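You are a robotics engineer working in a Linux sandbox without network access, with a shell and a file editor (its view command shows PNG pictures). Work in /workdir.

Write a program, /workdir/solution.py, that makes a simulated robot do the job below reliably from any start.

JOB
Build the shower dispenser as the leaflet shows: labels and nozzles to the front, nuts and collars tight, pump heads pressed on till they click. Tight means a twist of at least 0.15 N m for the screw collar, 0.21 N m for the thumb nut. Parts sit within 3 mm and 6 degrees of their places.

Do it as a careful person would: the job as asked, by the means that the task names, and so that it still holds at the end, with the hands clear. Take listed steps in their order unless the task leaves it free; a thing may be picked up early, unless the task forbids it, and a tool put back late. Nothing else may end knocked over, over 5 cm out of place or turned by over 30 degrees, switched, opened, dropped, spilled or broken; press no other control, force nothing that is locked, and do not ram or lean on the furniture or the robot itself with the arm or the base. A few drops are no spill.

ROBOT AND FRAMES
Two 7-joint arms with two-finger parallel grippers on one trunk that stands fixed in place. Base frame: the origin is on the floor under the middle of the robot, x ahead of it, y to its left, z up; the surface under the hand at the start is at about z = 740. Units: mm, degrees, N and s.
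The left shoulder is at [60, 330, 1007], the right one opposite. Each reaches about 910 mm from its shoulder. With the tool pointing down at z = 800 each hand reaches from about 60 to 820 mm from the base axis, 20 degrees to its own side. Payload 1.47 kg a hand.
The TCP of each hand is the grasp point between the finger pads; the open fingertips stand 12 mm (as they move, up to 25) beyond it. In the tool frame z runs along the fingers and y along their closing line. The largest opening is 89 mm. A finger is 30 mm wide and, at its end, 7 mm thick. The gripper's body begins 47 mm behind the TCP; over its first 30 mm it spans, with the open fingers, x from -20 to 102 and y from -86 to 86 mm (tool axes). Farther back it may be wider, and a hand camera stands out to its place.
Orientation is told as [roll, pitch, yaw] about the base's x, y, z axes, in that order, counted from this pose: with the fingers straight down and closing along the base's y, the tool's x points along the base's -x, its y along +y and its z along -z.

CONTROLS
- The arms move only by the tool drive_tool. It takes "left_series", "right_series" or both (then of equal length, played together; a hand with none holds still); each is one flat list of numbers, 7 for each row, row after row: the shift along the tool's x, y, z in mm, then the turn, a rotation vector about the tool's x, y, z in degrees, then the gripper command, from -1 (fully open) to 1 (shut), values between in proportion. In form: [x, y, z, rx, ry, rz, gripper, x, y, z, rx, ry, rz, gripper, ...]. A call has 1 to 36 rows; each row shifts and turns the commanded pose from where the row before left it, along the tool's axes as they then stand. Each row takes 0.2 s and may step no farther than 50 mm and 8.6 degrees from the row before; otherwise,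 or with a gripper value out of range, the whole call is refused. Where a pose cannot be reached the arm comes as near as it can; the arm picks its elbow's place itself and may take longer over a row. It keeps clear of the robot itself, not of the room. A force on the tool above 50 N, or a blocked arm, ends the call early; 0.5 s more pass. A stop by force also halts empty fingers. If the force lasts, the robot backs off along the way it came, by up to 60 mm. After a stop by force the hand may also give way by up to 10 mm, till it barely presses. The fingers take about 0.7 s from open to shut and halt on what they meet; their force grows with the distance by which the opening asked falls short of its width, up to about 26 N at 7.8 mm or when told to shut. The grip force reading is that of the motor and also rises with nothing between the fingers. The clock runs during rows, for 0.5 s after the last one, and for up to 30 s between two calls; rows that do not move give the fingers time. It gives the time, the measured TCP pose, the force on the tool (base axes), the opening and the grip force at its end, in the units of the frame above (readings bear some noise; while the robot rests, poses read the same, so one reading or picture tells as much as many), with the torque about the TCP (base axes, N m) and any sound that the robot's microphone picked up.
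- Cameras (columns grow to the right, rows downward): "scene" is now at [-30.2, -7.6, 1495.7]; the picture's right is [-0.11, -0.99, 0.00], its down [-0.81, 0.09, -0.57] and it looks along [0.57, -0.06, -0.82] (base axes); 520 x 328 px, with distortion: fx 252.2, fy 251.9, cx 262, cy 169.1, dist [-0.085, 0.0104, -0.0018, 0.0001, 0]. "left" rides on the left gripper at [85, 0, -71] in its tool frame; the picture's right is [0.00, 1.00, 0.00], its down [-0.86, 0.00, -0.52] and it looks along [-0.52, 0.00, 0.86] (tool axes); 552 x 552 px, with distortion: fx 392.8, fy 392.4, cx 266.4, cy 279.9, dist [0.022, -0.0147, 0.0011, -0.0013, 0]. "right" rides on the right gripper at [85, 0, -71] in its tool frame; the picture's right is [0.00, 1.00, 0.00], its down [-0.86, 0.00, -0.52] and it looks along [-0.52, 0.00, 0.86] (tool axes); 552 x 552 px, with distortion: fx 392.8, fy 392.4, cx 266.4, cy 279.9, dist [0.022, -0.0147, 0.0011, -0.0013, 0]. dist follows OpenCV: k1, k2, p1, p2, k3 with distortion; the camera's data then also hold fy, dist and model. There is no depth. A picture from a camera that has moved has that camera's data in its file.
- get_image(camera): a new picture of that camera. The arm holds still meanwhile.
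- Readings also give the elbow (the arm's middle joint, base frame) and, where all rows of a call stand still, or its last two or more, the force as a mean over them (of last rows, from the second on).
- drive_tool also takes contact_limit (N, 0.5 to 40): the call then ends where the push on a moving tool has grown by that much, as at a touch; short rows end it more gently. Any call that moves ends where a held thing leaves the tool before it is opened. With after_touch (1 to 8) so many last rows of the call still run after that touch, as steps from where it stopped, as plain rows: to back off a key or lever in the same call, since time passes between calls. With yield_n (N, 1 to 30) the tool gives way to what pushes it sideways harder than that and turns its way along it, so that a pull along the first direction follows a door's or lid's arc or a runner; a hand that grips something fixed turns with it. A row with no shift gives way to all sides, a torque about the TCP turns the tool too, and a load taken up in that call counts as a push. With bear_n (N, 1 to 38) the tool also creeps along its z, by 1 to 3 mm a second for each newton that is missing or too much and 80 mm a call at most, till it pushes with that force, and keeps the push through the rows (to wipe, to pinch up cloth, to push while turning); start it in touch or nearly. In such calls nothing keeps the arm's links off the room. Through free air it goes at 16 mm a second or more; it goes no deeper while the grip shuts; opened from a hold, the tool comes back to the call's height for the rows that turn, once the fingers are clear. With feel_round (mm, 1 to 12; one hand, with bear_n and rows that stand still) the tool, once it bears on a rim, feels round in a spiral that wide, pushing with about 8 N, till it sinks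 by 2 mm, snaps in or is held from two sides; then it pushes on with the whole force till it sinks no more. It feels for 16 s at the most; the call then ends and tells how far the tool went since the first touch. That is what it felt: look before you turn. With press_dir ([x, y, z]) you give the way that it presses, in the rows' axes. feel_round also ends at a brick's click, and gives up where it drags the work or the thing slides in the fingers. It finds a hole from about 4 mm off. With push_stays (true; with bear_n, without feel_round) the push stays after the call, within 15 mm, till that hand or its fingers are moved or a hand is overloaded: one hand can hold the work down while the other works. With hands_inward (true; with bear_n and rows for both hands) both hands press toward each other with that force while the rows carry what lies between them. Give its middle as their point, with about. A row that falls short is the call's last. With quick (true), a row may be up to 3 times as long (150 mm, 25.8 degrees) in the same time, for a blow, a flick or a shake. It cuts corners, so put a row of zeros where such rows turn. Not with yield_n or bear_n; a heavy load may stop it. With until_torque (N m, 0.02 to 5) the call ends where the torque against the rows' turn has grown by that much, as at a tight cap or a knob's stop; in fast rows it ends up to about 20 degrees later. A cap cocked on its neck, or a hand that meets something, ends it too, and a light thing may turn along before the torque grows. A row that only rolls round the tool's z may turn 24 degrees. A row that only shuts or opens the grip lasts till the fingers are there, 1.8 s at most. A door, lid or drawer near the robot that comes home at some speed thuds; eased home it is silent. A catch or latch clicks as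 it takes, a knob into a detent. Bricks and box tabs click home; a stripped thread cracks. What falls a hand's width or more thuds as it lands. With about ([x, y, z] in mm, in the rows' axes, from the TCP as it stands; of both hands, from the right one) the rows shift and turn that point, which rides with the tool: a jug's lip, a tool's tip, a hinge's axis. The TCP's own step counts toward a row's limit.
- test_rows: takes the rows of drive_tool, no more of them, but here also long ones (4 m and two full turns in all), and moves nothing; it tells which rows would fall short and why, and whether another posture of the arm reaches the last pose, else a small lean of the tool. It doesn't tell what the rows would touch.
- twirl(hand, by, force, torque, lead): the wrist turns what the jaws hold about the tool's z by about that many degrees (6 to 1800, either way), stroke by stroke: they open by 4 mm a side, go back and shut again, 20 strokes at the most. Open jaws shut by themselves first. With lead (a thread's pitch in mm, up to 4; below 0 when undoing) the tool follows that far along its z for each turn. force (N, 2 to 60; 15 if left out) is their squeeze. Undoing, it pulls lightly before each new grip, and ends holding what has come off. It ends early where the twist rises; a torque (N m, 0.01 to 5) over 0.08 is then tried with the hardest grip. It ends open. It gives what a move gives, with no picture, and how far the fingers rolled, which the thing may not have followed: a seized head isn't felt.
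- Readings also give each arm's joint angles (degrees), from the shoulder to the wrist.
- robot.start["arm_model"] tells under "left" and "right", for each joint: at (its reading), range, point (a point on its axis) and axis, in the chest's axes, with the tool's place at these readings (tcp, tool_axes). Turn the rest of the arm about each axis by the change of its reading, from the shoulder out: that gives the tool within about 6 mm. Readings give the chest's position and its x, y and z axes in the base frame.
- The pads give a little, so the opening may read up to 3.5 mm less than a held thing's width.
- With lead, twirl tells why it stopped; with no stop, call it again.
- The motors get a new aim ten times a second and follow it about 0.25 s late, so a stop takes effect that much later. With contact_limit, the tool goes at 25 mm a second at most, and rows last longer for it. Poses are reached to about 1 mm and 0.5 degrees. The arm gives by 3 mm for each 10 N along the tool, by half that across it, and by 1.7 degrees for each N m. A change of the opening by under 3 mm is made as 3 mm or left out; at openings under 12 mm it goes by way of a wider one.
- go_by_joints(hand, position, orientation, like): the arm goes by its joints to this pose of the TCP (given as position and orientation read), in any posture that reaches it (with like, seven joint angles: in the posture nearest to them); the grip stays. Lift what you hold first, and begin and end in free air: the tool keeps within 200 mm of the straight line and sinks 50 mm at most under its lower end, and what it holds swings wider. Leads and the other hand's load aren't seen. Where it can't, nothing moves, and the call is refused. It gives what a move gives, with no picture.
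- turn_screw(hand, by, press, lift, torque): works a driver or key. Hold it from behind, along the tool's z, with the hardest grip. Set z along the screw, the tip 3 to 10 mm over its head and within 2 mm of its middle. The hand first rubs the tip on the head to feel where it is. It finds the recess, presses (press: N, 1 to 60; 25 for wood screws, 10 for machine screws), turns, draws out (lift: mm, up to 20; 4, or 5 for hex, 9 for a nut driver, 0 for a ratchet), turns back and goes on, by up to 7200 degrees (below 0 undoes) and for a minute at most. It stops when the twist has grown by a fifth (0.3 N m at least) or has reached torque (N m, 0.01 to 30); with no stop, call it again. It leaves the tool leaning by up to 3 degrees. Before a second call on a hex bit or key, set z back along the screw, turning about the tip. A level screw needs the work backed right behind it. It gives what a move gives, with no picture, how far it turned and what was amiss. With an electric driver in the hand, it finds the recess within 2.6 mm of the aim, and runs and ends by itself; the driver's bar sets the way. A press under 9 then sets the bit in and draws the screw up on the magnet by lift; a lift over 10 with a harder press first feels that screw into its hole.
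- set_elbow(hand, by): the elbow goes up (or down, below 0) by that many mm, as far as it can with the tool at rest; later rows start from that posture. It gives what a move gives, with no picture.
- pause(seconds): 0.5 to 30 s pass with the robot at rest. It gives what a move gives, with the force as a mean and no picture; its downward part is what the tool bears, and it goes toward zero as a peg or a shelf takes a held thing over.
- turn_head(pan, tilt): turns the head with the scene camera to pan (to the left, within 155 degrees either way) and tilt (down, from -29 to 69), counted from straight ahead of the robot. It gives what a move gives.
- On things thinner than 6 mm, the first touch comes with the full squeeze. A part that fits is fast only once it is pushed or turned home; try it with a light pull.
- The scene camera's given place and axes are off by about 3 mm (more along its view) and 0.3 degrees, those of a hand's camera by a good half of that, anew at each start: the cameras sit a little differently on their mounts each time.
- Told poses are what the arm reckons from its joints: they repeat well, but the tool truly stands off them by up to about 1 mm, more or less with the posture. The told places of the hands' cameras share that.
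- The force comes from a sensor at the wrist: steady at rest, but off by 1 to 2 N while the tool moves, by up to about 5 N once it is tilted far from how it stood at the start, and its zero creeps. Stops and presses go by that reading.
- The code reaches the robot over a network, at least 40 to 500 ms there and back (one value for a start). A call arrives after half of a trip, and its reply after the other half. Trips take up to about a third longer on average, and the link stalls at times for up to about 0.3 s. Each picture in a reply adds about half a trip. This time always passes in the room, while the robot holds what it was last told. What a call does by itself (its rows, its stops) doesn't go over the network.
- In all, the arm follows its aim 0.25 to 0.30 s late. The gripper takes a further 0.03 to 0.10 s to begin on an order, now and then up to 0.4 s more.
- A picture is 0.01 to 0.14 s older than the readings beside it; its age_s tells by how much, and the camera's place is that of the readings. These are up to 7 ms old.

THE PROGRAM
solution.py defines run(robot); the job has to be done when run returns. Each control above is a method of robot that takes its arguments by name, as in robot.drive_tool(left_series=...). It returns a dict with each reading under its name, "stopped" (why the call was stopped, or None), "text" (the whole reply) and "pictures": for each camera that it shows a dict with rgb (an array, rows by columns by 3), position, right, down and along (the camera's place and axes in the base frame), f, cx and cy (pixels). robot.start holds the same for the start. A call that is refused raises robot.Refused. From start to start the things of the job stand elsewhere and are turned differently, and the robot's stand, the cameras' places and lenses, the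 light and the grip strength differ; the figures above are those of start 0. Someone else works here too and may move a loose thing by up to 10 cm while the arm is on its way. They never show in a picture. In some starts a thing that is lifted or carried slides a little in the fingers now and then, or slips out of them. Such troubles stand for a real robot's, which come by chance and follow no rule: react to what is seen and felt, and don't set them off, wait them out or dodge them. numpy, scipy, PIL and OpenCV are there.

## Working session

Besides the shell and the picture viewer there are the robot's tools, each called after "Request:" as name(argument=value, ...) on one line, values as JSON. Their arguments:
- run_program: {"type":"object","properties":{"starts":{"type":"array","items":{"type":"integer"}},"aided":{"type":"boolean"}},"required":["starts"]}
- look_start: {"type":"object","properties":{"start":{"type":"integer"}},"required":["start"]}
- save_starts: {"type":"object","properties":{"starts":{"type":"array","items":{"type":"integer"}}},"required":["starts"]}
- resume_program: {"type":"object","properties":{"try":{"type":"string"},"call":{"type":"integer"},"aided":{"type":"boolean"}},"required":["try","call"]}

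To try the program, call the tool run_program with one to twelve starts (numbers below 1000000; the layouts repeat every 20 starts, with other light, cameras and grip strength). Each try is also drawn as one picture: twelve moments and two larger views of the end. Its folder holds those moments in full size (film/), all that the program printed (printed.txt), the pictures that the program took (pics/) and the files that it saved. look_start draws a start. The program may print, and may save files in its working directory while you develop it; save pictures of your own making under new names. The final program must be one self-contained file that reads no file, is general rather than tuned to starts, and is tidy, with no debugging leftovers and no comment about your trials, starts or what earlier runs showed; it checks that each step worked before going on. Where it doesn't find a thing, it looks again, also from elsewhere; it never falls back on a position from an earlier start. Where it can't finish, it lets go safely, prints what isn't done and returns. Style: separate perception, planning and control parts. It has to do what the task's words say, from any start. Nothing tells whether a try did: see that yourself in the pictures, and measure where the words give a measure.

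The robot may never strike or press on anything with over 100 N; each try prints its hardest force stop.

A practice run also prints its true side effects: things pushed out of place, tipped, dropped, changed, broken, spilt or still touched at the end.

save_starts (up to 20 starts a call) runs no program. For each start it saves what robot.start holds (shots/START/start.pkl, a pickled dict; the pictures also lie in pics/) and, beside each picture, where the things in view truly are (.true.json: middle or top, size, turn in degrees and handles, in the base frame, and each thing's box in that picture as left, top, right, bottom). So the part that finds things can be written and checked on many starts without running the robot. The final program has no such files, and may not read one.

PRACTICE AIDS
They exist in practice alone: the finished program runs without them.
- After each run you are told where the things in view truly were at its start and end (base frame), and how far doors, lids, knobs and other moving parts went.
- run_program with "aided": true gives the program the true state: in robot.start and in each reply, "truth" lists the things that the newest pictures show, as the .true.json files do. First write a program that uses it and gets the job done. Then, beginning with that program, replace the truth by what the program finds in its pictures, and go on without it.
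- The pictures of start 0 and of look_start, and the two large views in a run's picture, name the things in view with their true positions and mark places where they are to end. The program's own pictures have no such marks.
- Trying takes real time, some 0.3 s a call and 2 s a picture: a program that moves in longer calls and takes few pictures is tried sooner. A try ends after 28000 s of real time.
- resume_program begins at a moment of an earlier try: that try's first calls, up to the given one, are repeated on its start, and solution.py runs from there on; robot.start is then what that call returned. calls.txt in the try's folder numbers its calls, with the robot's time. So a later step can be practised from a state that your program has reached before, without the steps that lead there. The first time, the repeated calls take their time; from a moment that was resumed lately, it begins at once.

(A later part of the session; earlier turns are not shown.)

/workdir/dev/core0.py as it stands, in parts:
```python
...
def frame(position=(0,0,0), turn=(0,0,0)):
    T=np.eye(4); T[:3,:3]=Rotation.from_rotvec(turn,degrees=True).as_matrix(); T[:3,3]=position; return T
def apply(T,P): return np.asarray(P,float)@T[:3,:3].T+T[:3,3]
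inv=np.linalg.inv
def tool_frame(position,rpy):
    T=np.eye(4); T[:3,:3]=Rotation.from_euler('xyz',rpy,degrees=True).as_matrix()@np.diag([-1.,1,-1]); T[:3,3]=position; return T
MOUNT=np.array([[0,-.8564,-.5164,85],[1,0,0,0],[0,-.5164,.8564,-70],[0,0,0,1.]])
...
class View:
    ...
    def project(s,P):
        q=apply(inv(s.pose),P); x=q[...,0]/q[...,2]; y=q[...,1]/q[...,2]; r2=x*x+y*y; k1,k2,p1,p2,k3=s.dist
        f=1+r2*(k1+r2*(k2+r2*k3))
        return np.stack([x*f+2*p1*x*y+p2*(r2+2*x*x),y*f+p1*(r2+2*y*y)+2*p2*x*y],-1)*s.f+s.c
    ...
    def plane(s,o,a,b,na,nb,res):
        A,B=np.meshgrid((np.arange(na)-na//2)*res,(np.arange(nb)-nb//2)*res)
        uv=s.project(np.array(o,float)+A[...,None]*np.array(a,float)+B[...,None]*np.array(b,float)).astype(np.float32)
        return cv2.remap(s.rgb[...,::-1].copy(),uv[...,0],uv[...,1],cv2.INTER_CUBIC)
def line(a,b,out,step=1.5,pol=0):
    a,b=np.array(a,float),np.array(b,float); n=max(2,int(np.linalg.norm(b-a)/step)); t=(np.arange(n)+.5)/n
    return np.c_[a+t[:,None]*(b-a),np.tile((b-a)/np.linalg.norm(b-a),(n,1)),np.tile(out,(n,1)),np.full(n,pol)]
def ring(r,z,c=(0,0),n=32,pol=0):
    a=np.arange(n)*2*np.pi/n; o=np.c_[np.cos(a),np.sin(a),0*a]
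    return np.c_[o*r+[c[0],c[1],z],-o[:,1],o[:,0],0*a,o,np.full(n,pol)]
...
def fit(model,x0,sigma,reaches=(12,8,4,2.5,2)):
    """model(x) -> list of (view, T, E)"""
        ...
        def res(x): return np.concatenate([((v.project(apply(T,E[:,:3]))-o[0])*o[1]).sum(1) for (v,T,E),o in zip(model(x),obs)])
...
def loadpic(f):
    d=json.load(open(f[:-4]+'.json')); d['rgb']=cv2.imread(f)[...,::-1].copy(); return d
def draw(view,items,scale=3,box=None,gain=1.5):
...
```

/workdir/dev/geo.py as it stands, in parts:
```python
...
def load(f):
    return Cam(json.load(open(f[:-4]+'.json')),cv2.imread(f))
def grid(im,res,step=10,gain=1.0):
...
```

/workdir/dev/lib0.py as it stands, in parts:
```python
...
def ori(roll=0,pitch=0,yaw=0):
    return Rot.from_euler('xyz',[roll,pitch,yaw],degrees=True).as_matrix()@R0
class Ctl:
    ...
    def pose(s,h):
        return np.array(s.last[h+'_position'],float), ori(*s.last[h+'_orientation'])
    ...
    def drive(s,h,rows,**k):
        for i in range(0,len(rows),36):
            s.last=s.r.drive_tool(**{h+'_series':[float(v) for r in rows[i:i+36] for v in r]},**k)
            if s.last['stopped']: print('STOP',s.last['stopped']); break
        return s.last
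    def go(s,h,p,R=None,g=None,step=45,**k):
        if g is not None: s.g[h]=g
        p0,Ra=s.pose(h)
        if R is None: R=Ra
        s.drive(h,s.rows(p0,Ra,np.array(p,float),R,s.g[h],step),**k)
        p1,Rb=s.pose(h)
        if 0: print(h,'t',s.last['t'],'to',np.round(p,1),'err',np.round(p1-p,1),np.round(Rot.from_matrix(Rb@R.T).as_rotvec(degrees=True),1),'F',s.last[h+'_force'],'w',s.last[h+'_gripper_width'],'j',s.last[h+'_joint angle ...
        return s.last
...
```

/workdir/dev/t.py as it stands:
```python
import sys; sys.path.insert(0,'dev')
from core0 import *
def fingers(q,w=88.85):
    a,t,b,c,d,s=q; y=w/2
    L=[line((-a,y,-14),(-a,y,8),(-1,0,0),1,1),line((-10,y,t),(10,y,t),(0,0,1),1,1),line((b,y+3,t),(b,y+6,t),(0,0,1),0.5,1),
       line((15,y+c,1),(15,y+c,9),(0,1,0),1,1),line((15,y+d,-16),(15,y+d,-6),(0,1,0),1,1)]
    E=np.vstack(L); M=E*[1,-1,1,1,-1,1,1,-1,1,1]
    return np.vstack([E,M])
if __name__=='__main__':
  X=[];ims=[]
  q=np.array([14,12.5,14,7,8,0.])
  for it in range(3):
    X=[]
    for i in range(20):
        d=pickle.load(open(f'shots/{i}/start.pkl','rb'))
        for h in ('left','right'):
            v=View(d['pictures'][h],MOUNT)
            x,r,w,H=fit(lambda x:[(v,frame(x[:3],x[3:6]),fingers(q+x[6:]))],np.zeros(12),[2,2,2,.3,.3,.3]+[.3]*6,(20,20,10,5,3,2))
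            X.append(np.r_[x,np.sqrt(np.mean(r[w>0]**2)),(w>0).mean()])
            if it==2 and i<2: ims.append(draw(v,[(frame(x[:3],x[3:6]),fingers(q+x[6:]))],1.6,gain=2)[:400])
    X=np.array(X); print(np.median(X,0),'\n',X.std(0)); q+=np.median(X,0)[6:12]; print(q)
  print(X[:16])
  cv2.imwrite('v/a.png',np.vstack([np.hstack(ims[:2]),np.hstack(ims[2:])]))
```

Request:
run_program(starts=[0,3,7,13], aided=true)

```text
start 0: the program ran to its end; ended at 79 s after 50 calls; force stops 0; side effects: none; picture: runs/008_start0/film.png
truly, at the start (base frame, mm): shampoo refill bottle middle [564.0, 248.0, 801.0], turned 118.0 degrees; pump insert middle [480.0, -484.0, 815.0], turned -68.0 degrees; shampoo tag middle [385.0, 242.0, 765.0], turned -70.0 degrees; conditioner refill bottle middle [544.0, 386.0, 801.0], turned -34.0 degrees; pump insert middle [531.0, -463.0, 815.0], turned -68.0 degrees; conditioner tag middle [348.0, 345.0, 765.0], turned -70.0 degrees; body wash refill bottle middle [616.0, 148.0, 801.0], turned -172.0 degrees; pump insert middle [582.0, -443.0, 815.0], turned -68.0 degrees; body wash tag middle [367.0, 293.0, 765.0], turned -70.0 degrees; locking bar middle [369.0, -5.0, 754.0], turned -102.0 degrees; screw collar middle [456.0, -172.0, 748.0], turned -98.0 degrees; pump head middle [541.0, -263.0, 749.0], turned -34.0 degrees; screw collar middle [346.0, -274.0, 748.0], turned -59.0 degrees; pump head middle [496.0, -355.0, 749.0], turned 66.0 degrees; screw collar middle [420.0, -341.0, 748.0], turned 122.0 degrees; pump head middle [349.0, -195.0, 749.0], turned -23.0 degrees
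truly, at the end (base frame, mm): shampoo refill bottle middle [564.0, 248.0, 801.0], turned 118.0 degrees; pump insert middle [480.0, -484.0, 815.0], turned -68.0 degrees; shampoo tag middle [385.0, 242.0, 765.0], turned -70.0 degrees; conditioner refill bottle middle [544.0, 386.0, 801.0], turned -34.0 degrees; pump insert middle [531.0, -463.0, 815.0], turned -68.0 degrees; conditioner tag middle [348.0, 345.0, 765.0], turned -70.0 degrees; body wash refill bottle middle [616.0, 148.0, 801.0], turned -172.0 degrees; pump insert middle [582.0, -443.0, 815.0], turned -68.0 degrees; body wash tag middle [367.0, 293.0, 765.0], turned -70.0 degrees; locking bar middle [369.0, -5.0, 754.0], turned -102.0 degrees; screw collar middle [456.0, -172.0, 748.0], turned -98.0 degrees; pump head middle [541.0, -263.0, 749.0], turned -34.0 degrees; screw collar middle [346.0, -274.0, 748.0], turned -59.0 degrees; pump head middle [496.0, -355.0, 749.0], turned 66.0 degrees; screw collar middle [420.0, -341.0, 748.0], turned 122.0 degrees; pump head middle [349.0, -195.0, 749.0], turned -23.0 degrees

start 3: the program ran to its end; ended at 70 s after 50 calls; force stops 0; side effects: none; picture: runs/008_start3/film.png
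truly, at the start (base frame, mm): shampoo refill bottle middle [429.0, 221.0, 801.0], turned 151.0 degrees; pump insert middle [533.0, -379.0, 815.0], turned -118.0 degrees; shampoo tag middle [291.0, 301.0, 765.0], turned -102.0 degrees; conditioner refill bottle middle [490.0, 433.0, 801.0], turned -176.0 degrees; pump insert middle [582.0, -405.0, 815.0], turned -118.0 degrees; conditioner tag middle [314.0, 409.0, 765.0], turned -102.0 degrees; body wash refill bottle middle [562.0, 128.0, 801.0], turned -79.0 degrees; pump insert middle [630.0, -431.0, 815.0], turned -118.0 degrees; body wash tag middle [303.0, 355.0, 765.0], turned -102.0 degrees; locking bar middle [255.0, 50.0, 754.0], turned -83.0 degrees; screw collar middle [264.0, -155.0, 748.0], turned -108.0 degrees; pump head middle [570.0, -220.0, 749.0], turned -47.0 degrees; screw collar middle [271.0, -240.0, 748.0], turned -54.0 degrees; pump head middle [473.0, -232.0, 749.0], turned -137.0 degrees; screw collar middle [350.0, -282.0, 748.0], turned -55.0 degrees; pump head middle [468.0, -170.0, 749.0], turned -49.0 degrees
truly, at the end (base frame, mm): shampoo refill bottle middle [429.0, 221.0, 801.0], turned 151.0 degrees; pump insert middle [533.0, -379.0, 815.0], turned -118.0 degrees; shampoo tag middle [291.0, 301.0, 765.0], turned -102.0 degrees; conditioner refill bottle middle [490.0, 433.0, 801.0], turned -176.0 degrees; pump insert middle [582.0, -405.0, 815.0], turned -118.0 degrees; conditioner tag middle [314.0, 409.0, 765.0], turned -102.0 degrees; body wash refill bottle middle [562.0, 128.0, 801.0], turned -79.0 degrees; body wash tag middle [303.0, 355.0, 765.0], turned -102.0 degrees; locking bar middle [255.0, 50.0, 754.0], turned -83.0 degrees; screw collar middle [264.0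, -155.0, 748.0], turned -108.0 degrees; pump head middle [570.0, -220.0, 749.0], turned -47.0 degrees; screw collar middle [271.0, -240.0, 748.0], turned -54.0 degrees; pump head middle [473.0, -232.0, 749.0], turned -137.0 degrees; screw collar middle [350.0, -282.0, 748.0], turned -55.0 degrees; pump head middle [468.0, -170.0, 749.0], turned -49.0 degrees; thumb nut middle [375.0, 144.0, 747.0], turned -155.0 degrees

start 7: the program ran to its end; ended at 71 s after 50 calls; force stops 0; side effects: none; picture: runs/008_start7/film.png
truly, at the start (base frame, mm): shampoo refill bottle middle [426.0, 485.0, 801.0], turned 98.0 degrees; pump insert middle [533.0, -339.0, 815.0], turned -81.0 degrees; shampoo tag middle [280.0, 346.0, 765.0], turned -103.0 degrees; conditioner refill bottle middle [413.0, 392.0, 801.0], turned -4.0 degrees; pump insert middle [587.0, -330.0, 815.0], turned -81.0 degrees; conditioner tag middle [304.0, 454.0, 765.0], turned -103.0 degrees; body wash refill bottle middle [549.0, 273.0, 801.0], turned -59.0 degrees; pump insert middle [642.0, -322.0, 815.0], turned -81.0 degrees; body wash tag middle [292.0, 400.0, 765.0], turned -103.0 degrees; locking bar middle [295.0, 91.0, 754.0], turned -89.0 degrees; screw collar middle [279.0, -137.0, 748.0], turned -92.0 degrees; pump head middle [469.0, -104.0, 749.0], turned -100.0 degrees; screw collar middle [356.0, -202.0, 748.0], turned -100.0 degrees; pump head middle [583.0, -165.0, 749.0], turned -159.0 degrees; screw collar middle [318.0, -332.0, 748.0], turned -72.0 degrees; pump head middle [365.0, -90.0, 749.0], turned -110.0 degrees
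truly, at the end (base frame, mm): shampoo refill bottle middle [426.0, 485.0, 801.0], turned 98.0 degrees; pump insert middle [533.0, -339.0, 815.0], turned -81.0 degrees; shampoo tag middle [280.0, 346.0, 765.0], turned -103.0 degrees; conditioner refill bottle middle [413.0, 392.0, 801.0], turned -4.0 degrees; pump insert middle [587.0, -330.0, 815.0], turned -81.0 degrees; conditioner tag middle [304.0, 454.0, 765.0], turned -103.0 degrees; body wash refill bottle middle [549.0, 273.0, 801.0], turned -59.0 degrees; pump insert middle [642.0, -322.0, 815.0], turned -81.0 degrees; body wash tag middle [292.0, 400.0, 765.0], turned -103.0 degrees; locking bar middle [295.0, 91.0, 754.0], turned -89.0 degrees; screw collar middle [279.0, -137.0, 748.0], turned -92.0 degrees; pump head middle [469.0, -104.0, 749.0], turned -100.0 degrees; screw collar middle [356.0, -202.0, 748.0], turned -100.0 degrees; pump head middle [583.0, -165.0, 749.0], turned -159.0 degrees; screw collar middle [318.0, -332.0, 748.0], turned -72.0 degrees; pump head middle [365.0, -90.0, 749.0], turned -110.0 degrees

start 13: the program ran to its end; ended at 65 s after 50 calls; force stops 0; side effects: none; picture: runs/008_start13/film.png
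truly, at the start (base frame, mm): shampoo refill bottle middle [459.0, 166.0, 801.0], turned 96.0 degrees; pump insert middle [460.0, -511.0, 815.0], turned -67.0 degrees; shampoo tag middle [257.0, 201.0, 765.0], turned -93.0 degrees; conditioner refill bottle middle [556.0, -149.0, 801.0], turned 168.0 degrees; pump insert middle [511.0, -490.0, 815.0], turned -67.0 degrees; conditioner tag middle [262.0, 311.0, 765.0], turned -93.0 degrees; body wash refill bottle middle [336.0, 329.0, 801.0], turned 170.0 degrees; pump insert middle [562.0, -469.0, 815.0], turned -67.0 degrees; body wash tag middle [260.0, 256.0, 765.0], turned -93.0 degrees; locking bar middle [246.0, -48.0, 754.0], turned -96.0 degrees; screw collar middle [232.0, -270.0, 748.0], turned -151.0 degrees; pump head middle [482.0, -362.0, 749.0], turned -31.0 degrees; screw collar middle [315.0, -424.0, 748.0], turned -75.0 degrees; pump head middle [491.0, -291.0, 749.0], turned -110.0 degrees; screw collar middle [284.0, -356.0, 748.0], turned -77.0 degrees; pump head middle [322.0, -273.0, 749.0], turned -75.0 degrees
truly, at the end (base frame, mm): shampoo refill bottle middle [459.0, 166.0, 801.0], turned 96.0 degrees; pump insert middle [460.0, -511.0, 815.0], turned -67.0 degrees; shampoo tag middle [257.0, 201.0, 765.0], turned -93.0 degrees; conditioner refill bottle middle [556.0, -149.0, 801.0], turned 168.0 degrees; pump insert middle [511.0, -490.0, 815.0], turned -67.0 degrees; conditioner tag middle [262.0, 311.0, 765.0], turned -93.0 degrees; body wash refill bottle middle [336.0, 329.0, 801.0], turned 170.0 degrees; pump insert middle [562.0, -469.0, 815.0], turned -67.0 degrees; body wash tag middle [260.0, 256.0, 765.0], turned -93.0 degrees; locking bar middle [246.0, -48.0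, 754.0], turned -96.0 degrees; screw collar middle [232.0, -270.0, 748.0], turned -151.0 degrees; pump head middle [482.0, -362.0, 749.0], turned -31.0 degrees; screw collar middle [315.0, -424.0, 748.0], turned -75.0 degrees; pump head middle [491.0, -291.0, 749.0], turned -110.0 degrees; screw collar middle [284.0, -356.0, 748.0], turned -77.0 degrees; pump head middle [322.0, -273.0, 749.0], turned -75.0 degrees
```

```bash
cd /workdir; cat > dev/t2.py <<'EOF'
import sys; sys.path.insert(0,'dev')
from core0 import *
from t import fingers
Q=[15,12.45,14.6,7.34,8.19,0]
def barE(q):
    R,r,s,hw,hl=q
    return np.vstack([ring(R,0,(0,y),32,1) for y in (-68,0,68)]+[ring(r,0,(0,y),20,1) for y in (-s,s)]+
       [line((k*hw,-130,0),(k*hw,130,0),(k,0,0),4) for k in (-1,1)]+[line((-15,k*hl,0),(15,k*hl,0),(0,k,0),2) for k in (-1,1)])
def vis(v,T,E):
    eye=apply(inv(T),v.pose[:3,3]); d=((eye-E[:,:3])*E[:,6:9]).sum(1)
    keep=np.where(E[:,9]==1,d>0,d<0)  # occluding edges only
    E=E.copy(); E[:,9]=0
    uv=v.project(apply(T,E[:,:3])); keep&=~((uv[:,1]>335)&(abs(uv[:,0]-266)>125))
    return E[keep]
ims=[]
for st in (0,3,7,13):
    bar,out=pickle.load(open(f'runs/008_start{st}/views.pkl','rb'))
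    print('start',st,bar['centre'],bar['yaw']+90)
    for hand in ('left','right'):
        O=[o for o in out if o[0]==hand]
        vs=[View(o[1],MOUNT) for o in O]; tools=[tool_frame(o[2],o[3]) for o in O]
        F=np.array([fit(lambda x:[(v,frame(x[:3],x[3:6]),fingers(Q))],np.zeros(6),[2,2,2,.3,.3,.3],(20,20,10,5,3,2))[0] for v in vs])
        f=np.median(F,0); print(hand,'fingers',f,'sd',F.std(0))
        M=inv(frame(f[:3],f[3:]))@MOUNT
        T0=frame([*bar['centre'][:2],757],[0,0,bar['yaw']+90]); q0=np.array([13.4,3.7,122,20,137])
        for mode in ('tcp','cam'):
            if mode=='cam':
                tl=[v.told@inv(MOUNT) for v in vs]
            else: tl=tools
            keep=None
            def model(x):
                T=T0@frame(x[:3],[0,0,x[3]]); E=barE(q0+x[10:]); res=[]
                for v,t in zip(vs,tl):
                    v.pose=t@M; e0=vis(v,T0,np.c_[barE(q0),np.arange(len(E))]); 
                    v.pose=t@inv(frame(x[4:7],x[7:10]))@M
                    e=E[e0[:,10].astype(int)]; e[:,9]=0
                    res.append((v,T,e))
                return res
            x,r,w,H=fit(model,np.zeros(15),[5,5,5,3,3,3,3,.5,.5,.5,1,1,1e-3,1,1],(10,6,4,3,2))
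            per=[]
            for v,T,e in model(x):
                per.append(fit(lambda y:[(v,frame(y[:3])@T@frame((0,0,0),(0,0,y[3])),e)],np.zeros(4),[2,2,1e-3,1],(4,2))[0])
            print('  ',mode,'bar',x[:4],'mount',x[4:10],'shape',q0+x[10:],'res',np.median(abs(r[w>0])).round(2),'scatter',np.std(per,0))
            if mode=='tcp' and st==0: ims+=[draw(v,[(T,e)],1.1) for v,T,e in model(x)[1:6:2]]
cv2.imwrite('v/a.png',np.vstack([np.hstack(ims[:3]),np.hstack(ims[3:])]))
EOF
python3 dev/t2.py
```

```text
start 0 [369.0, -5.0, 754.0] -12.0
left fingers [-0.82  1.67  2.22 -0.02 -0.02 -0.01] sd [0.03 0.03 0.02 0.03 0.03 0.03]
   tcp bar [ 0.27 -0.3  -1.15 -0.11] mount [-0.4  -0.23  0.69 -0.09  0.18 -0.17] shape [ 13.29   3.55 122.    19.83 136.89] res 0.3 scatter [0.23 0.22 0.   0.1 ]
   cam bar [-1.28 -0.07 -1.34  0.28] mount [-0.38  0.17  0.63  0.07  0.14  0.24] shape [ 13.44   3.8  122.    19.49 136.71] res 0.19 scatter [0.19 0.11 0.   0.04]
right fingers [ 0.14 -0.5  -2.21  0.06 -0.03 -0.08] sd [0.02 0.01 0.01 0.02 0.02 0.03]
   tcp bar [-0.3   0.56 -1.96  0.18] mount [-0.47 -0.26  0.06 -0.13  0.1   0.02] shape [ 13.38   3.65 122.    19.74 136.69] res 0.25 scatter [0.31 0.27 0.   0.1 ]
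   cam bar [-1.   -0.23 -0.55 -0.03] mount [-0.54 -0.04  1.57 -0.06  0.09 -0.23] shape [ 13.46   3.84 122.    19.54 136.55] res 0.11 scatter [0.08 0.07 0.   0.01]
start 3 [255.0, 50.0, 754.0] 7.0
left fingers [-1.46 -2.64 -1.48  0.21  0.03 -0.04] sd [0.01 0.01 0.01 0.02 0.01 0.01]
   tcp bar [-0.11 -0.06 -0.56  0.5 ] mount [-0.49 -0.15  1.   -0.07 -0.01  0.19] shape [ 13.55   3.94 122.    19.51 136.48] res 0.17 scatter [0.14 0.27 0.   0.03]
   cam bar [-0.8   1.32 -1.68  0.43] mount [-0.58 -0.03  0.23 -0.03  0.01  0.21] shape [ 13.57   3.91 122.    19.5  136.46] res 0.19 scatter [0.16 0.18 0.   0.05]
right fingers [-1.28  0.62  0.55  0.   -0.02  0.  ] sd [0.04 0.02 0.03 0.02 0.02 0.02]
   tcp bar [-0.25 -0.41 -1.19  0.05] mount [-0.28 -0.09  0.93  0.06  0.1  -0.09] shape [ 13.38   3.75 122.    19.6  136.5 ] res 0.17 scatter [0.11 0.21 0.   0.05]
   cam bar [-1.46  0.09 -1.82  0.23] mount [-0.41 -0.1   0.69  0.02  0.1   0.03] shape [ 13.4    3.76 122.    19.54 136.59] res 0.14 scatter [0.15 0.12 0.   0.03]
start 7 [295.0, 91.0, 754.0] 1.0
left fingers [ 0.29  2.23  0.4  -0.05  0.03 -0.02] sd [0.02 0.04 0.14 0.07 0.02 0.07]
   tcp bar [ 0.06 -0.37 -0.02  0.36] mount [-0.51  0.06  1.25 -0.    0.2   0.48] shape [ 13.4    3.76 122.    19.68 136.7 ] res 0.22 scatter [0.17 0.12 0.   0.09]
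   cam bar [ 0.83 -1.28 -1.2  -0.06] mount [-0.47 -0.13  0.14  0.06  0.12  0.24] shape [ 13.47   3.81 122.    19.52 136.52] res 0.17 scatter [0.1  0.14 0.   0.06]
right fingers [ 2.58 -0.84 -4.26 -0.01  0.01 -0.01] sd [0.02 0.03 0.19 0.03 0.01 0.04]
   tcp bar [ 0.82 -0.45 -1.2   0.3 ] mount [-0.58  0.07  0.6   0.12 -0.07  0.39] shape [ 13.4    3.65 122.    19.79 136.72] res 0.28 scatter [0.23 0.18 0.   0.07]
   cam bar [ 1.68 -0.74 -2.   -0.06] mount [-0.09 -0.39  0.26  0.   -0.24  0.09] shape [ 13.32   3.69 122.    19.76 136.7 ] res 0.22 scatter [0.14 0.25 0.   0.05]
start 13 [246.0, -48.0, 754.0] -6.0
left fingers [ 1.07 -1.25  0.06  0.15 -0.    0.04] sd [0.02 0.01 0.02 0.02 0.01 0.01]
   tcp bar [ 0.83  0.4  -1.42  0.16] mount [-0.68  0.49  0.03  0.18  0.08  0.29] shape [ 13.57   3.89 122.    19.5  136.51] res 0.19 scatter [0.12 0.2  0.   0.06]
   cam bar [ 1.55  1.12 -1.85  0.09] mount [-0.21 -0.1   0.23  0.06 -0.13  0.19] shape [ 13.38   3.74 122.    19.71 136.81] res 0.19 scatter [0.1  0.27 0.   0.07]
right fingers [ 1.79 -1.07 -0.49  0.01  0.01 -0.03] sd [0.02 0.02 0.02 0.02 0.02 0.02]
   tcp bar [ 1.1   0.87 -1.99  0.1 ] mount [-0.14 -0.18  0.37 -0.11 -0.15 -0.09] shape [ 13.3    3.66 122.    19.78 136.78] res 0.21 scatter [0.17 0.21 0.   0.04]
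   cam bar [ 0.99  1.88 -1.56 -0.04] mount [-0.65 -0.1   0.53 -0.06  0.05 -0.21] shape [ 13.46   3.83 122.    19.55 136.58] res 0.21 scatter [0.17 0.21 0.   0.06]
```

```bash
cd /workdir; cat >> dev/core0.py <<'EOF'
def fingersE(w=88.85):
    y=w/2; t=11.9; a=14.6
    L=[line((-a,y,-14),(-a,y,8),(-1,0,0),1,1),line((-10,y,t),(10,y,t),(0,0,1),1,1),line((15,y+3,t),(15,y+6,t),(0,0,1),0.5,1),
       line((15.42,y+7.34,1),(15.42,y+7.34,9),(0,1,0),1,1),line((15.42,y+8.19,-16),(15.42,y+8.19,-6),(0,1,0),1,1)]
    E=np.vstack(L); return np.vstack([E,E*[1,-1,1,1,-1,1,1,-1,1,1]])
def mount_from(pic,w=88.85):
    v=View(pic,MOUNT); f=fit(lambda x:[(v,frame(x[:3],x[3:6]),fingersE(w))],np.zeros(6),[2,2,2,.15,.15,.15],(20,20,10,5,3,2))[0]
    return inv(frame(f[:3],f[3:]))@MOUNT
EOF
cat > dev/t3.py <<'EOF'
import sys; sys.path.insert(0,'dev')
from core0 import *
from geo import grid
D='runs/004_start0/pics/'
M={h:mount_from(loadpic(D+f'000_{h}.png')) for h in ('left','right')}
def V(n):
    v=View(loadpic(D+n+'.png')); v.pose=frame((1.2,0,0.3))@v.told@inv(MOUNT)@M[n[4:]]; return v
def side(n,P,z,res=0.1,step=5,w=450,h=450,g=1.3):
    c=V(n); P=np.array([*P,0.]); v=P-c.pose[:3,3]; v[2]=0; v/=np.linalg.norm(v)
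    return grid(c.plane(P+[0,0,z],[v[1],-v[0],0],[0,0,-1],w,h,res),res,step,g)
def top(n,P,yaw=0,res=0.1,step=5,w=450,h=450,g=1.3):
    a=np.radians(yaw); return grid(V(n).plane(P,[np.sin(a),-np.cos(a),0],[-np.cos(a),-np.sin(a),0],w,h,res),res,step,g)
if __name__=='__main__':
  a=np.radians(-23); hd=np.array([349,-195])-11.5*np.array([np.sin(a),-np.cos(a)])
  print(hd)
  a=np.radians(-34); hd2=np.array([541,-263])-11.5*np.array([np.sin(a),-np.cos(a)])
  r1=[side('030_right',(456,-172),750),side('030_right',(455,-128),750),top('034_right',(456,-172,756)),top('034_right',(455,-128,754))]
  r2=[side('028_right',hd2,750),top('025_right',(*hd2,759),-34,w=900),top('014_left',(564,248,862),28,res=0.16,step=5)]
  r3=[top('007_left',(367,293,785),20,0.2,10,900,225),top('007_left',(367,293,760),20,0.2,10,900,225)]
  r3=[np.vstack(r3),top('022_right',(531,-463,845),-68,0.2,10,900,450)]
  r4=[top('036_right',(369,-5,752),-12,0.2,10,1800,450)]
  cv2.imwrite('v/a.png',np.vstack([np.hstack(r) for r in (r1,r2,r3,r4)]))
EOF
python3 dev/t3.py
```

```text
[ 353.49 -184.41]
```

View /workdir/v/a.png

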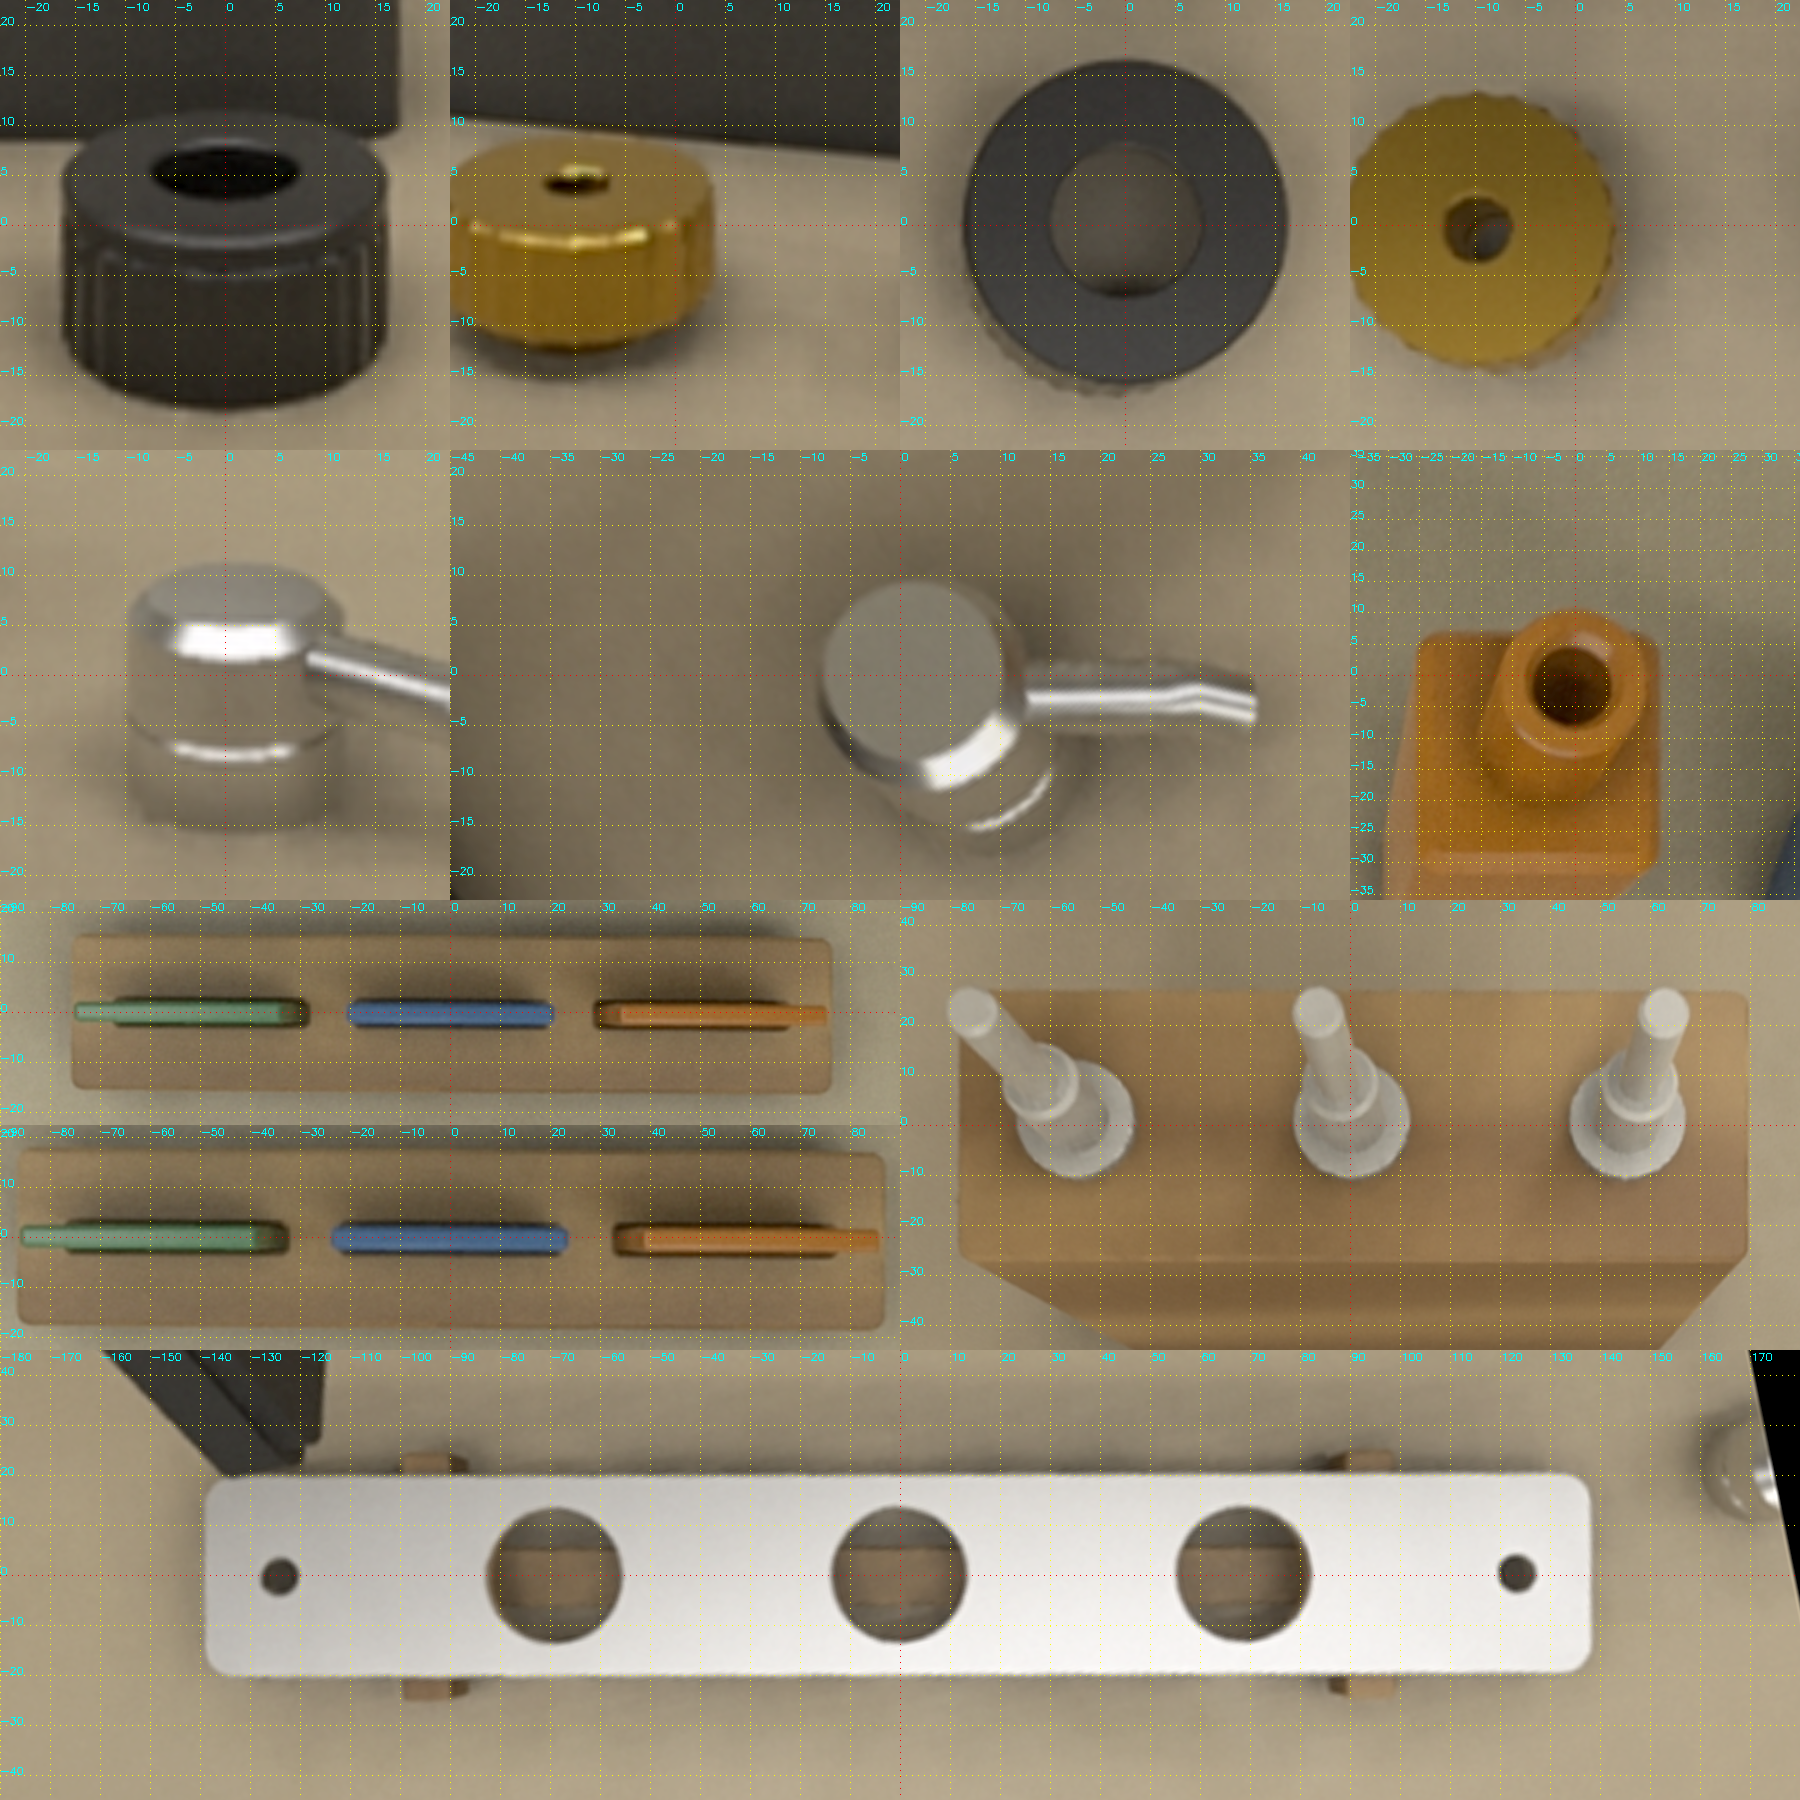

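```bash
cd /workdir; cat > dev/e7.py <<'EOF'
def run(robot):
    np.set_printoptions(suppress=True,precision=2,linewidth=150)
    c=Ctl(robot); h='right'
    c.go('left',[350,430,1100]); 
    c.go(h,[450,-260,900],ori(0,0,0),g=1)
    p0,R=c.pose(h); acc=np.zeros(3)
    def mv(d,n=1,**k):
        nonlocal acc
        r=c.drive(h,[list(np.array(d)/n*[-1,1,-1])+[0,0,0,1]]*n,**k); acc=acc+d
        return np.r_[c.pose(h)[0]-p0-acc,r[h+'_orientation']]
    for name,L,n,k in (('60',60,2,{}),('20',20,1,{}),('20slow',20,10,{}),('20cl',20,2,dict(contact_limit=5)),('5',5,1,{}),('5cl',5,2,dict(contact_limit=5)),('2',2,1,{}),('1',1,1,{})):
        E=np.array([mv([0,0,L*s],n,**k) for s in (1,-1)*5]); print(name,'mean',E.mean(0),'sd',E.std(0), 't',c.last['t'])
    for d in (0.2,)*8+(-0.4,)*5: print(d,mv([d,0,0])[:3],acc)
    c.go(h,[420,-260,790])
    for lim,step in ((3,1),(3,4),(8,4)):
        r=c.drive(h,[[0,0,step,0,0,0,1]]*34,contact_limit=lim); print(r['text'].split('left_position')[0], r[h+'_position'],r[h+'_force'])
        r=c.drive(h,[[0]*6+[1]]*3); print('still', r[h+'_position'],r[h+'_force'])
        r=c.drive(h,[[0,0,1,0,0,0,1]]+[[0]*6+[1]]*2); print('+1', r[h+'_position'],r[h+'_force'])
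        r=c.drive(h,[[0,0,-10,0,0,0,1]]); print('up10', r[h+'_position'],r[h+'_force'])
    r=c.drive(h,[[0]*6+[1]]*10,bear_n=10); print(r['text'])
    r=c.drive(h,[[0]*6+[1]]*3); print('still', r[h+'_position'],r[h+'_force'])
    r=c.drive(h,[[0,0,-10,0,0,0,1]]); print('up10', r[h+'_position'],r[h+'_force'])
EOF
cat dev/lib0.py dev/e7.py > solution.py
```

```text
(no output)
```

Request:
run_program(starts=[0])

```text
start 0: the program ran to its end; ended at 161 s after 111 calls; force stops 0; side effects: none; picture: runs/009_start0/film.png
truly, at the start (base frame, mm): shampoo refill bottle middle [564.0, 248.0, 801.0], turned 118.0 degrees; pump insert middle [480.0, -484.0, 815.0], turned -68.0 degrees; shampoo tag middle [385.0, 242.0, 765.0], turned -70.0 degrees; conditioner refill bottle middle [544.0, 386.0, 801.0], turned -34.0 degrees; pump insert middle [531.0, -463.0, 815.0], turned -68.0 degrees; conditioner tag middle [348.0, 345.0, 765.0], turned -70.0 degrees; body wash refill bottle middle [616.0, 148.0, 801.0], turned -172.0 degrees; pump insert middle [582.0, -443.0, 815.0], turned -68.0 degrees; body wash tag middle [367.0, 293.0, 765.0], turned -70.0 degrees; locking bar middle [369.0, -5.0, 754.0], turned -102.0 degrees; screw collar middle [456.0, -172.0, 748.0], turned -98.0 degrees; pump head middle [541.0, -263.0, 749.0], turned -34.0 degrees; screw collar middle [346.0, -274.0, 748.0], turned -59.0 degrees; pump head middle [496.0, -355.0, 749.0], turned 66.0 degrees; screw collar middle [420.0, -341.0, 748.0], turned 122.0 degrees; pump head middle [349.0, -195.0, 749.0], turned -23.0 degrees
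truly, at the end (base frame, mm): shampoo refill bottle middle [564.0, 248.0, 801.0], turned 118.0 degrees; pump insert middle [480.0, -484.0, 815.0], turned -68.0 degrees; shampoo tag middle [385.0, 242.0, 765.0], turned -70.0 degrees; conditioner refill bottle middle [544.0, 386.0, 801.0], turned -34.0 degrees; conditioner tag middle [348.0, 345.0, 765.0], turned -70.0 degrees; body wash refill bottle middle [616.0, 148.0, 801.0], turned -172.0 degrees; body wash tag middle [367.0, 293.0, 765.0], turned -70.0 degrees; locking bar middle [369.0, -5.0, 754.0], turned -102.0 degrees; screw collar middle [456.0, -172.0, 748.0], turned -98.0 degrees; pump head middle [541.0, -263.0, 749.0], turned -34.0 degrees; screw collar middle [346.0, -274.0, 748.0], turned -59.0 degrees; pump head middle [496.0, -355.0, 749.0], turned 66.0 degrees; screw collar middle [420.0, -341.0, 748.0], turned 122.0 degrees; pump head middle [349.0, -195.0, 749.0], turned -23.0 degrees; thumb nut middle [490.0, 54.0, 747.0], turned -18.0 degrees; thumb nut middle [455.0, -117.0, 747.0], turned -120.0 degrees
.  ] t 117.7
0.2 [ 0.1  0.7 -0.5] [0.2 0.  0. ]
0.2 [-0.1  0.7 -0.5] [0.4 0.  0. ]
0.2 [-0.3  0.7 -0.5] [0.6 0.  0. ]
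0.2 [ 0.2  0.5 -0.2] [0.8 0.  0. ]
0.2 [ 0.   0.5 -0.2] [1. 0. 0.]
0.2 [-0.2  0.5 -0.2] [1.2 0.  0. ]
0.2 [-0.4  0.5 -0.2] [1.4 0.  0. ]
0.2 [-0.6  0.6 -0.2] [1.6 0.  0. ]
-0.4 [-0.2  0.5 -0.2] [1.2 0.  0. ]
-0.4 [ 0.2  0.5 -0.2] [0.8 0.  0. ]
-0.4 [-0.2  0.6 -0.3] [0.4 0.  0. ]
-0.4 [ 0.2  0.5 -0.4] [-0.  0.  0.]
-0.4 [ 0.6  0.5 -0.4] [-0.4  0.   0. ]
STOP stopped in row 28 (right hand): the force on the tool changed by as much as was asked; the commanded pose now lies on the row's line, as far along as the tool got
t: 140.1
 [419.4, -260.1, 764.5] [0.3, 0.0, 0.3]
still [419.4, -260.1, 764.5] [0.4, 0.0, 0.3]
+1 [419.5, -260.0, 764.4] [-0.5, -0.3, 3.0]
up10 [419.2, -260.1, 773.4] [0.3, -0.2, -0.3]
STOP stopped in row 4 (right hand): the force on the tool changed by as much as was asked; the commanded pose now lies on the row's line, as far along as the tool got
t: 145.7
 [419.4, -260.1, 764.7] [0.2, -0.2, 0.2]
still [419.2, -260.1, 764.7] [0.4, 0.0, 0.2]
+1 [419.2, -260.1, 764.6] [-0.5, -0.5, 2.8]
up10 [418.8, -259.9, 773.5] [0.1, 0.0, -0.2]
STOP stopped in row 4 (right hand): the force on the tool changed by as much as was asked; the commanded pose now lies on the row's line, as far along as the tool got
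t: 151.6
 [419.0, -260.3, 764.5] [0.0, -0.4, 0.6]
still [418.8, -260.3, 764.5] [-0.1, -0.1, 0.3]
+1 [418.9, -260.3, 764.4] [-0.8, -0.6, 2.9]
up10 [418.6, -260.3, 772.9] [0.1, -0.1, -0.2]
t: 158.5
left_position: [350.1, 428.9, 1100.4]
left_orientation: [-0.1, 0.0, 0.0]
left_force: [0.3, -0.5, -0.1]
left_mean force: [0.32, -0.45, -0.1]
left_wrist_torque: [0.07, 0.04, 0.0]
left_gripper_width: 88.8
left_grasp_force: 0.0
left_joint angles: [41.0, -46.2, -36.5, 123.0, -25.5, 96.3, -169.2]
left_elbow: [-57.1, 473.0, 1239.9]
right_position: [418.8, -260.4, 764.3]
right_orientation: [0.1, 0.0, -0.1]
right_force: [-3.1, -2.1, 9.5]
right_mean force: [-2.54, -1.9, 7.96]
right_wrist_torque: [-0.02, 0.15, 0.01]
right_gripper_width: 0.0
right_grasp_force: 20.0
right_joint angles: [105.3, -43.5, -99.9, 145.2, -64.8, 48.4, -123.4]
right_elbow: [165.1, -517.1, 1213.9]
right joints allow a turn about the tool's z of: [340.0, -50.0]
chest position: [-0.3, -0.1, 1007.1]
chest axes: [[1.0, 0.0, 0.0002], [0.0, 1.0, 0.0], [-0.0002, 0.0, 1.0]]
head pan, tilt: [-6.1, 54.9]
still [418.8, -260.4, 764.3] [-3.2, -2.1, 9.4]
up10 [418.7, -260.4, 770.5] [0.3, -0.3, -0.2]
```

```bash
cd /workdir; head -32 $(ls -d runs/* | tail -1)/printed.txt
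```

```text
60 mean [-0.2   0.51 -0.13  0.15 -0.1  -0.14] sd [0.21 0.14 0.26 0.05 0.1  0.05] t 17.2
20 mean [-0.1   0.69 -0.04  0.15 -0.11 -0.13] sd [0.25 0.21 0.29 0.05 0.09 0.05] t 28.2
20slow mean [-0.02  0.61 -0.1   0.14 -0.1  -0.12] sd [0.23 0.22 0.28 0.05 0.   0.04] t 56.8
20cl mean [-0.16  0.63 -0.    0.15 -0.11 -0.11] sd [0.25 0.22 0.26 0.05 0.03 0.03] t 73.3
5 mean [-0.25  0.72 -0.17  0.1  -0.1  -0.12] sd [0.23 0.12 0.3  0.   0.   0.04] t 83.9
5cl mean [ 0.05  0.74 -0.3   0.1  -0.1  -0.14] sd [0.34 0.13 0.33 0.   0.   0.05] t 96.6
2 mean [ 0.23  0.69 -0.37  0.1  -0.1  -0.11] sd [0.12 0.11 0.15 0.   0.   0.03] t 107.2
1 mean [ 0.2   0.71 -0.29  0.1  -0.1  -0.1 ] sd [0.1  0.16 0.14 0.   0.   0.  ] t 117.7
0.2 [ 0.1  0.7 -0.5] [0.2 0.  0. ]
0.2 [-0.1  0.7 -0.5] [0.4 0.  0. ]
0.2 [-0.3  0.7 -0.5] [0.6 0.  0. ]
0.2 [ 0.2  0.5 -0.2] [0.8 0.  0. ]
0.2 [ 0.   0.5 -0.2] [1. 0. 0.]
0.2 [-0.2  0.5 -0.2] [1.2 0.  0. ]
0.2 [-0.4  0.5 -0.2] [1.4 0.  0. ]
0.2 [-0.6  0.6 -0.2] [1.6 0.  0. ]
-0.4 [-0.2  0.5 -0.2] [1.2 0.  0. ]
-0.4 [ 0.2  0.5 -0.2] [0.8 0.  0. ]
-0.4 [-0.2  0.6 -0.3] [0.4 0.  0. ]
-0.4 [ 0.2  0.5 -0.4] [-0.  0.  0.]
-0.4 [ 0.6  0.5 -0.4] [-0.4  0.   0. ]
STOP stopped in row 28 (right hand): the force on the tool changed by as much as was asked; the commanded pose now lies on the row's line, as far along as the tool got
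t: 140.1
 [419.4, -260.1, 764.5] [0.3, 0.0, 0.3]
still [419.4, -260.1, 764.5] [0.4, 0.0, 0.3]
+1 [419.5, -260.0, 764.4] [-0.5, -0.3, 3.0]
up10 [419.2, -260.1, 773.4] [0.3, -0.2, -0.3]
STOP stopped in row 4 (right hand): the force on the tool changed by as much as was asked; the commanded pose now lies on the row's line, as far along as the tool got
t: 145.7
 [419.4, -260.1, 764.7] [0.2, -0.2, 0.2]
still [419.2, -260.1, 764.7] [0.4, 0.0, 0.2]
+1 [419.2, -260.1, 764.6] [-0.5, -0.5, 2.8]
```

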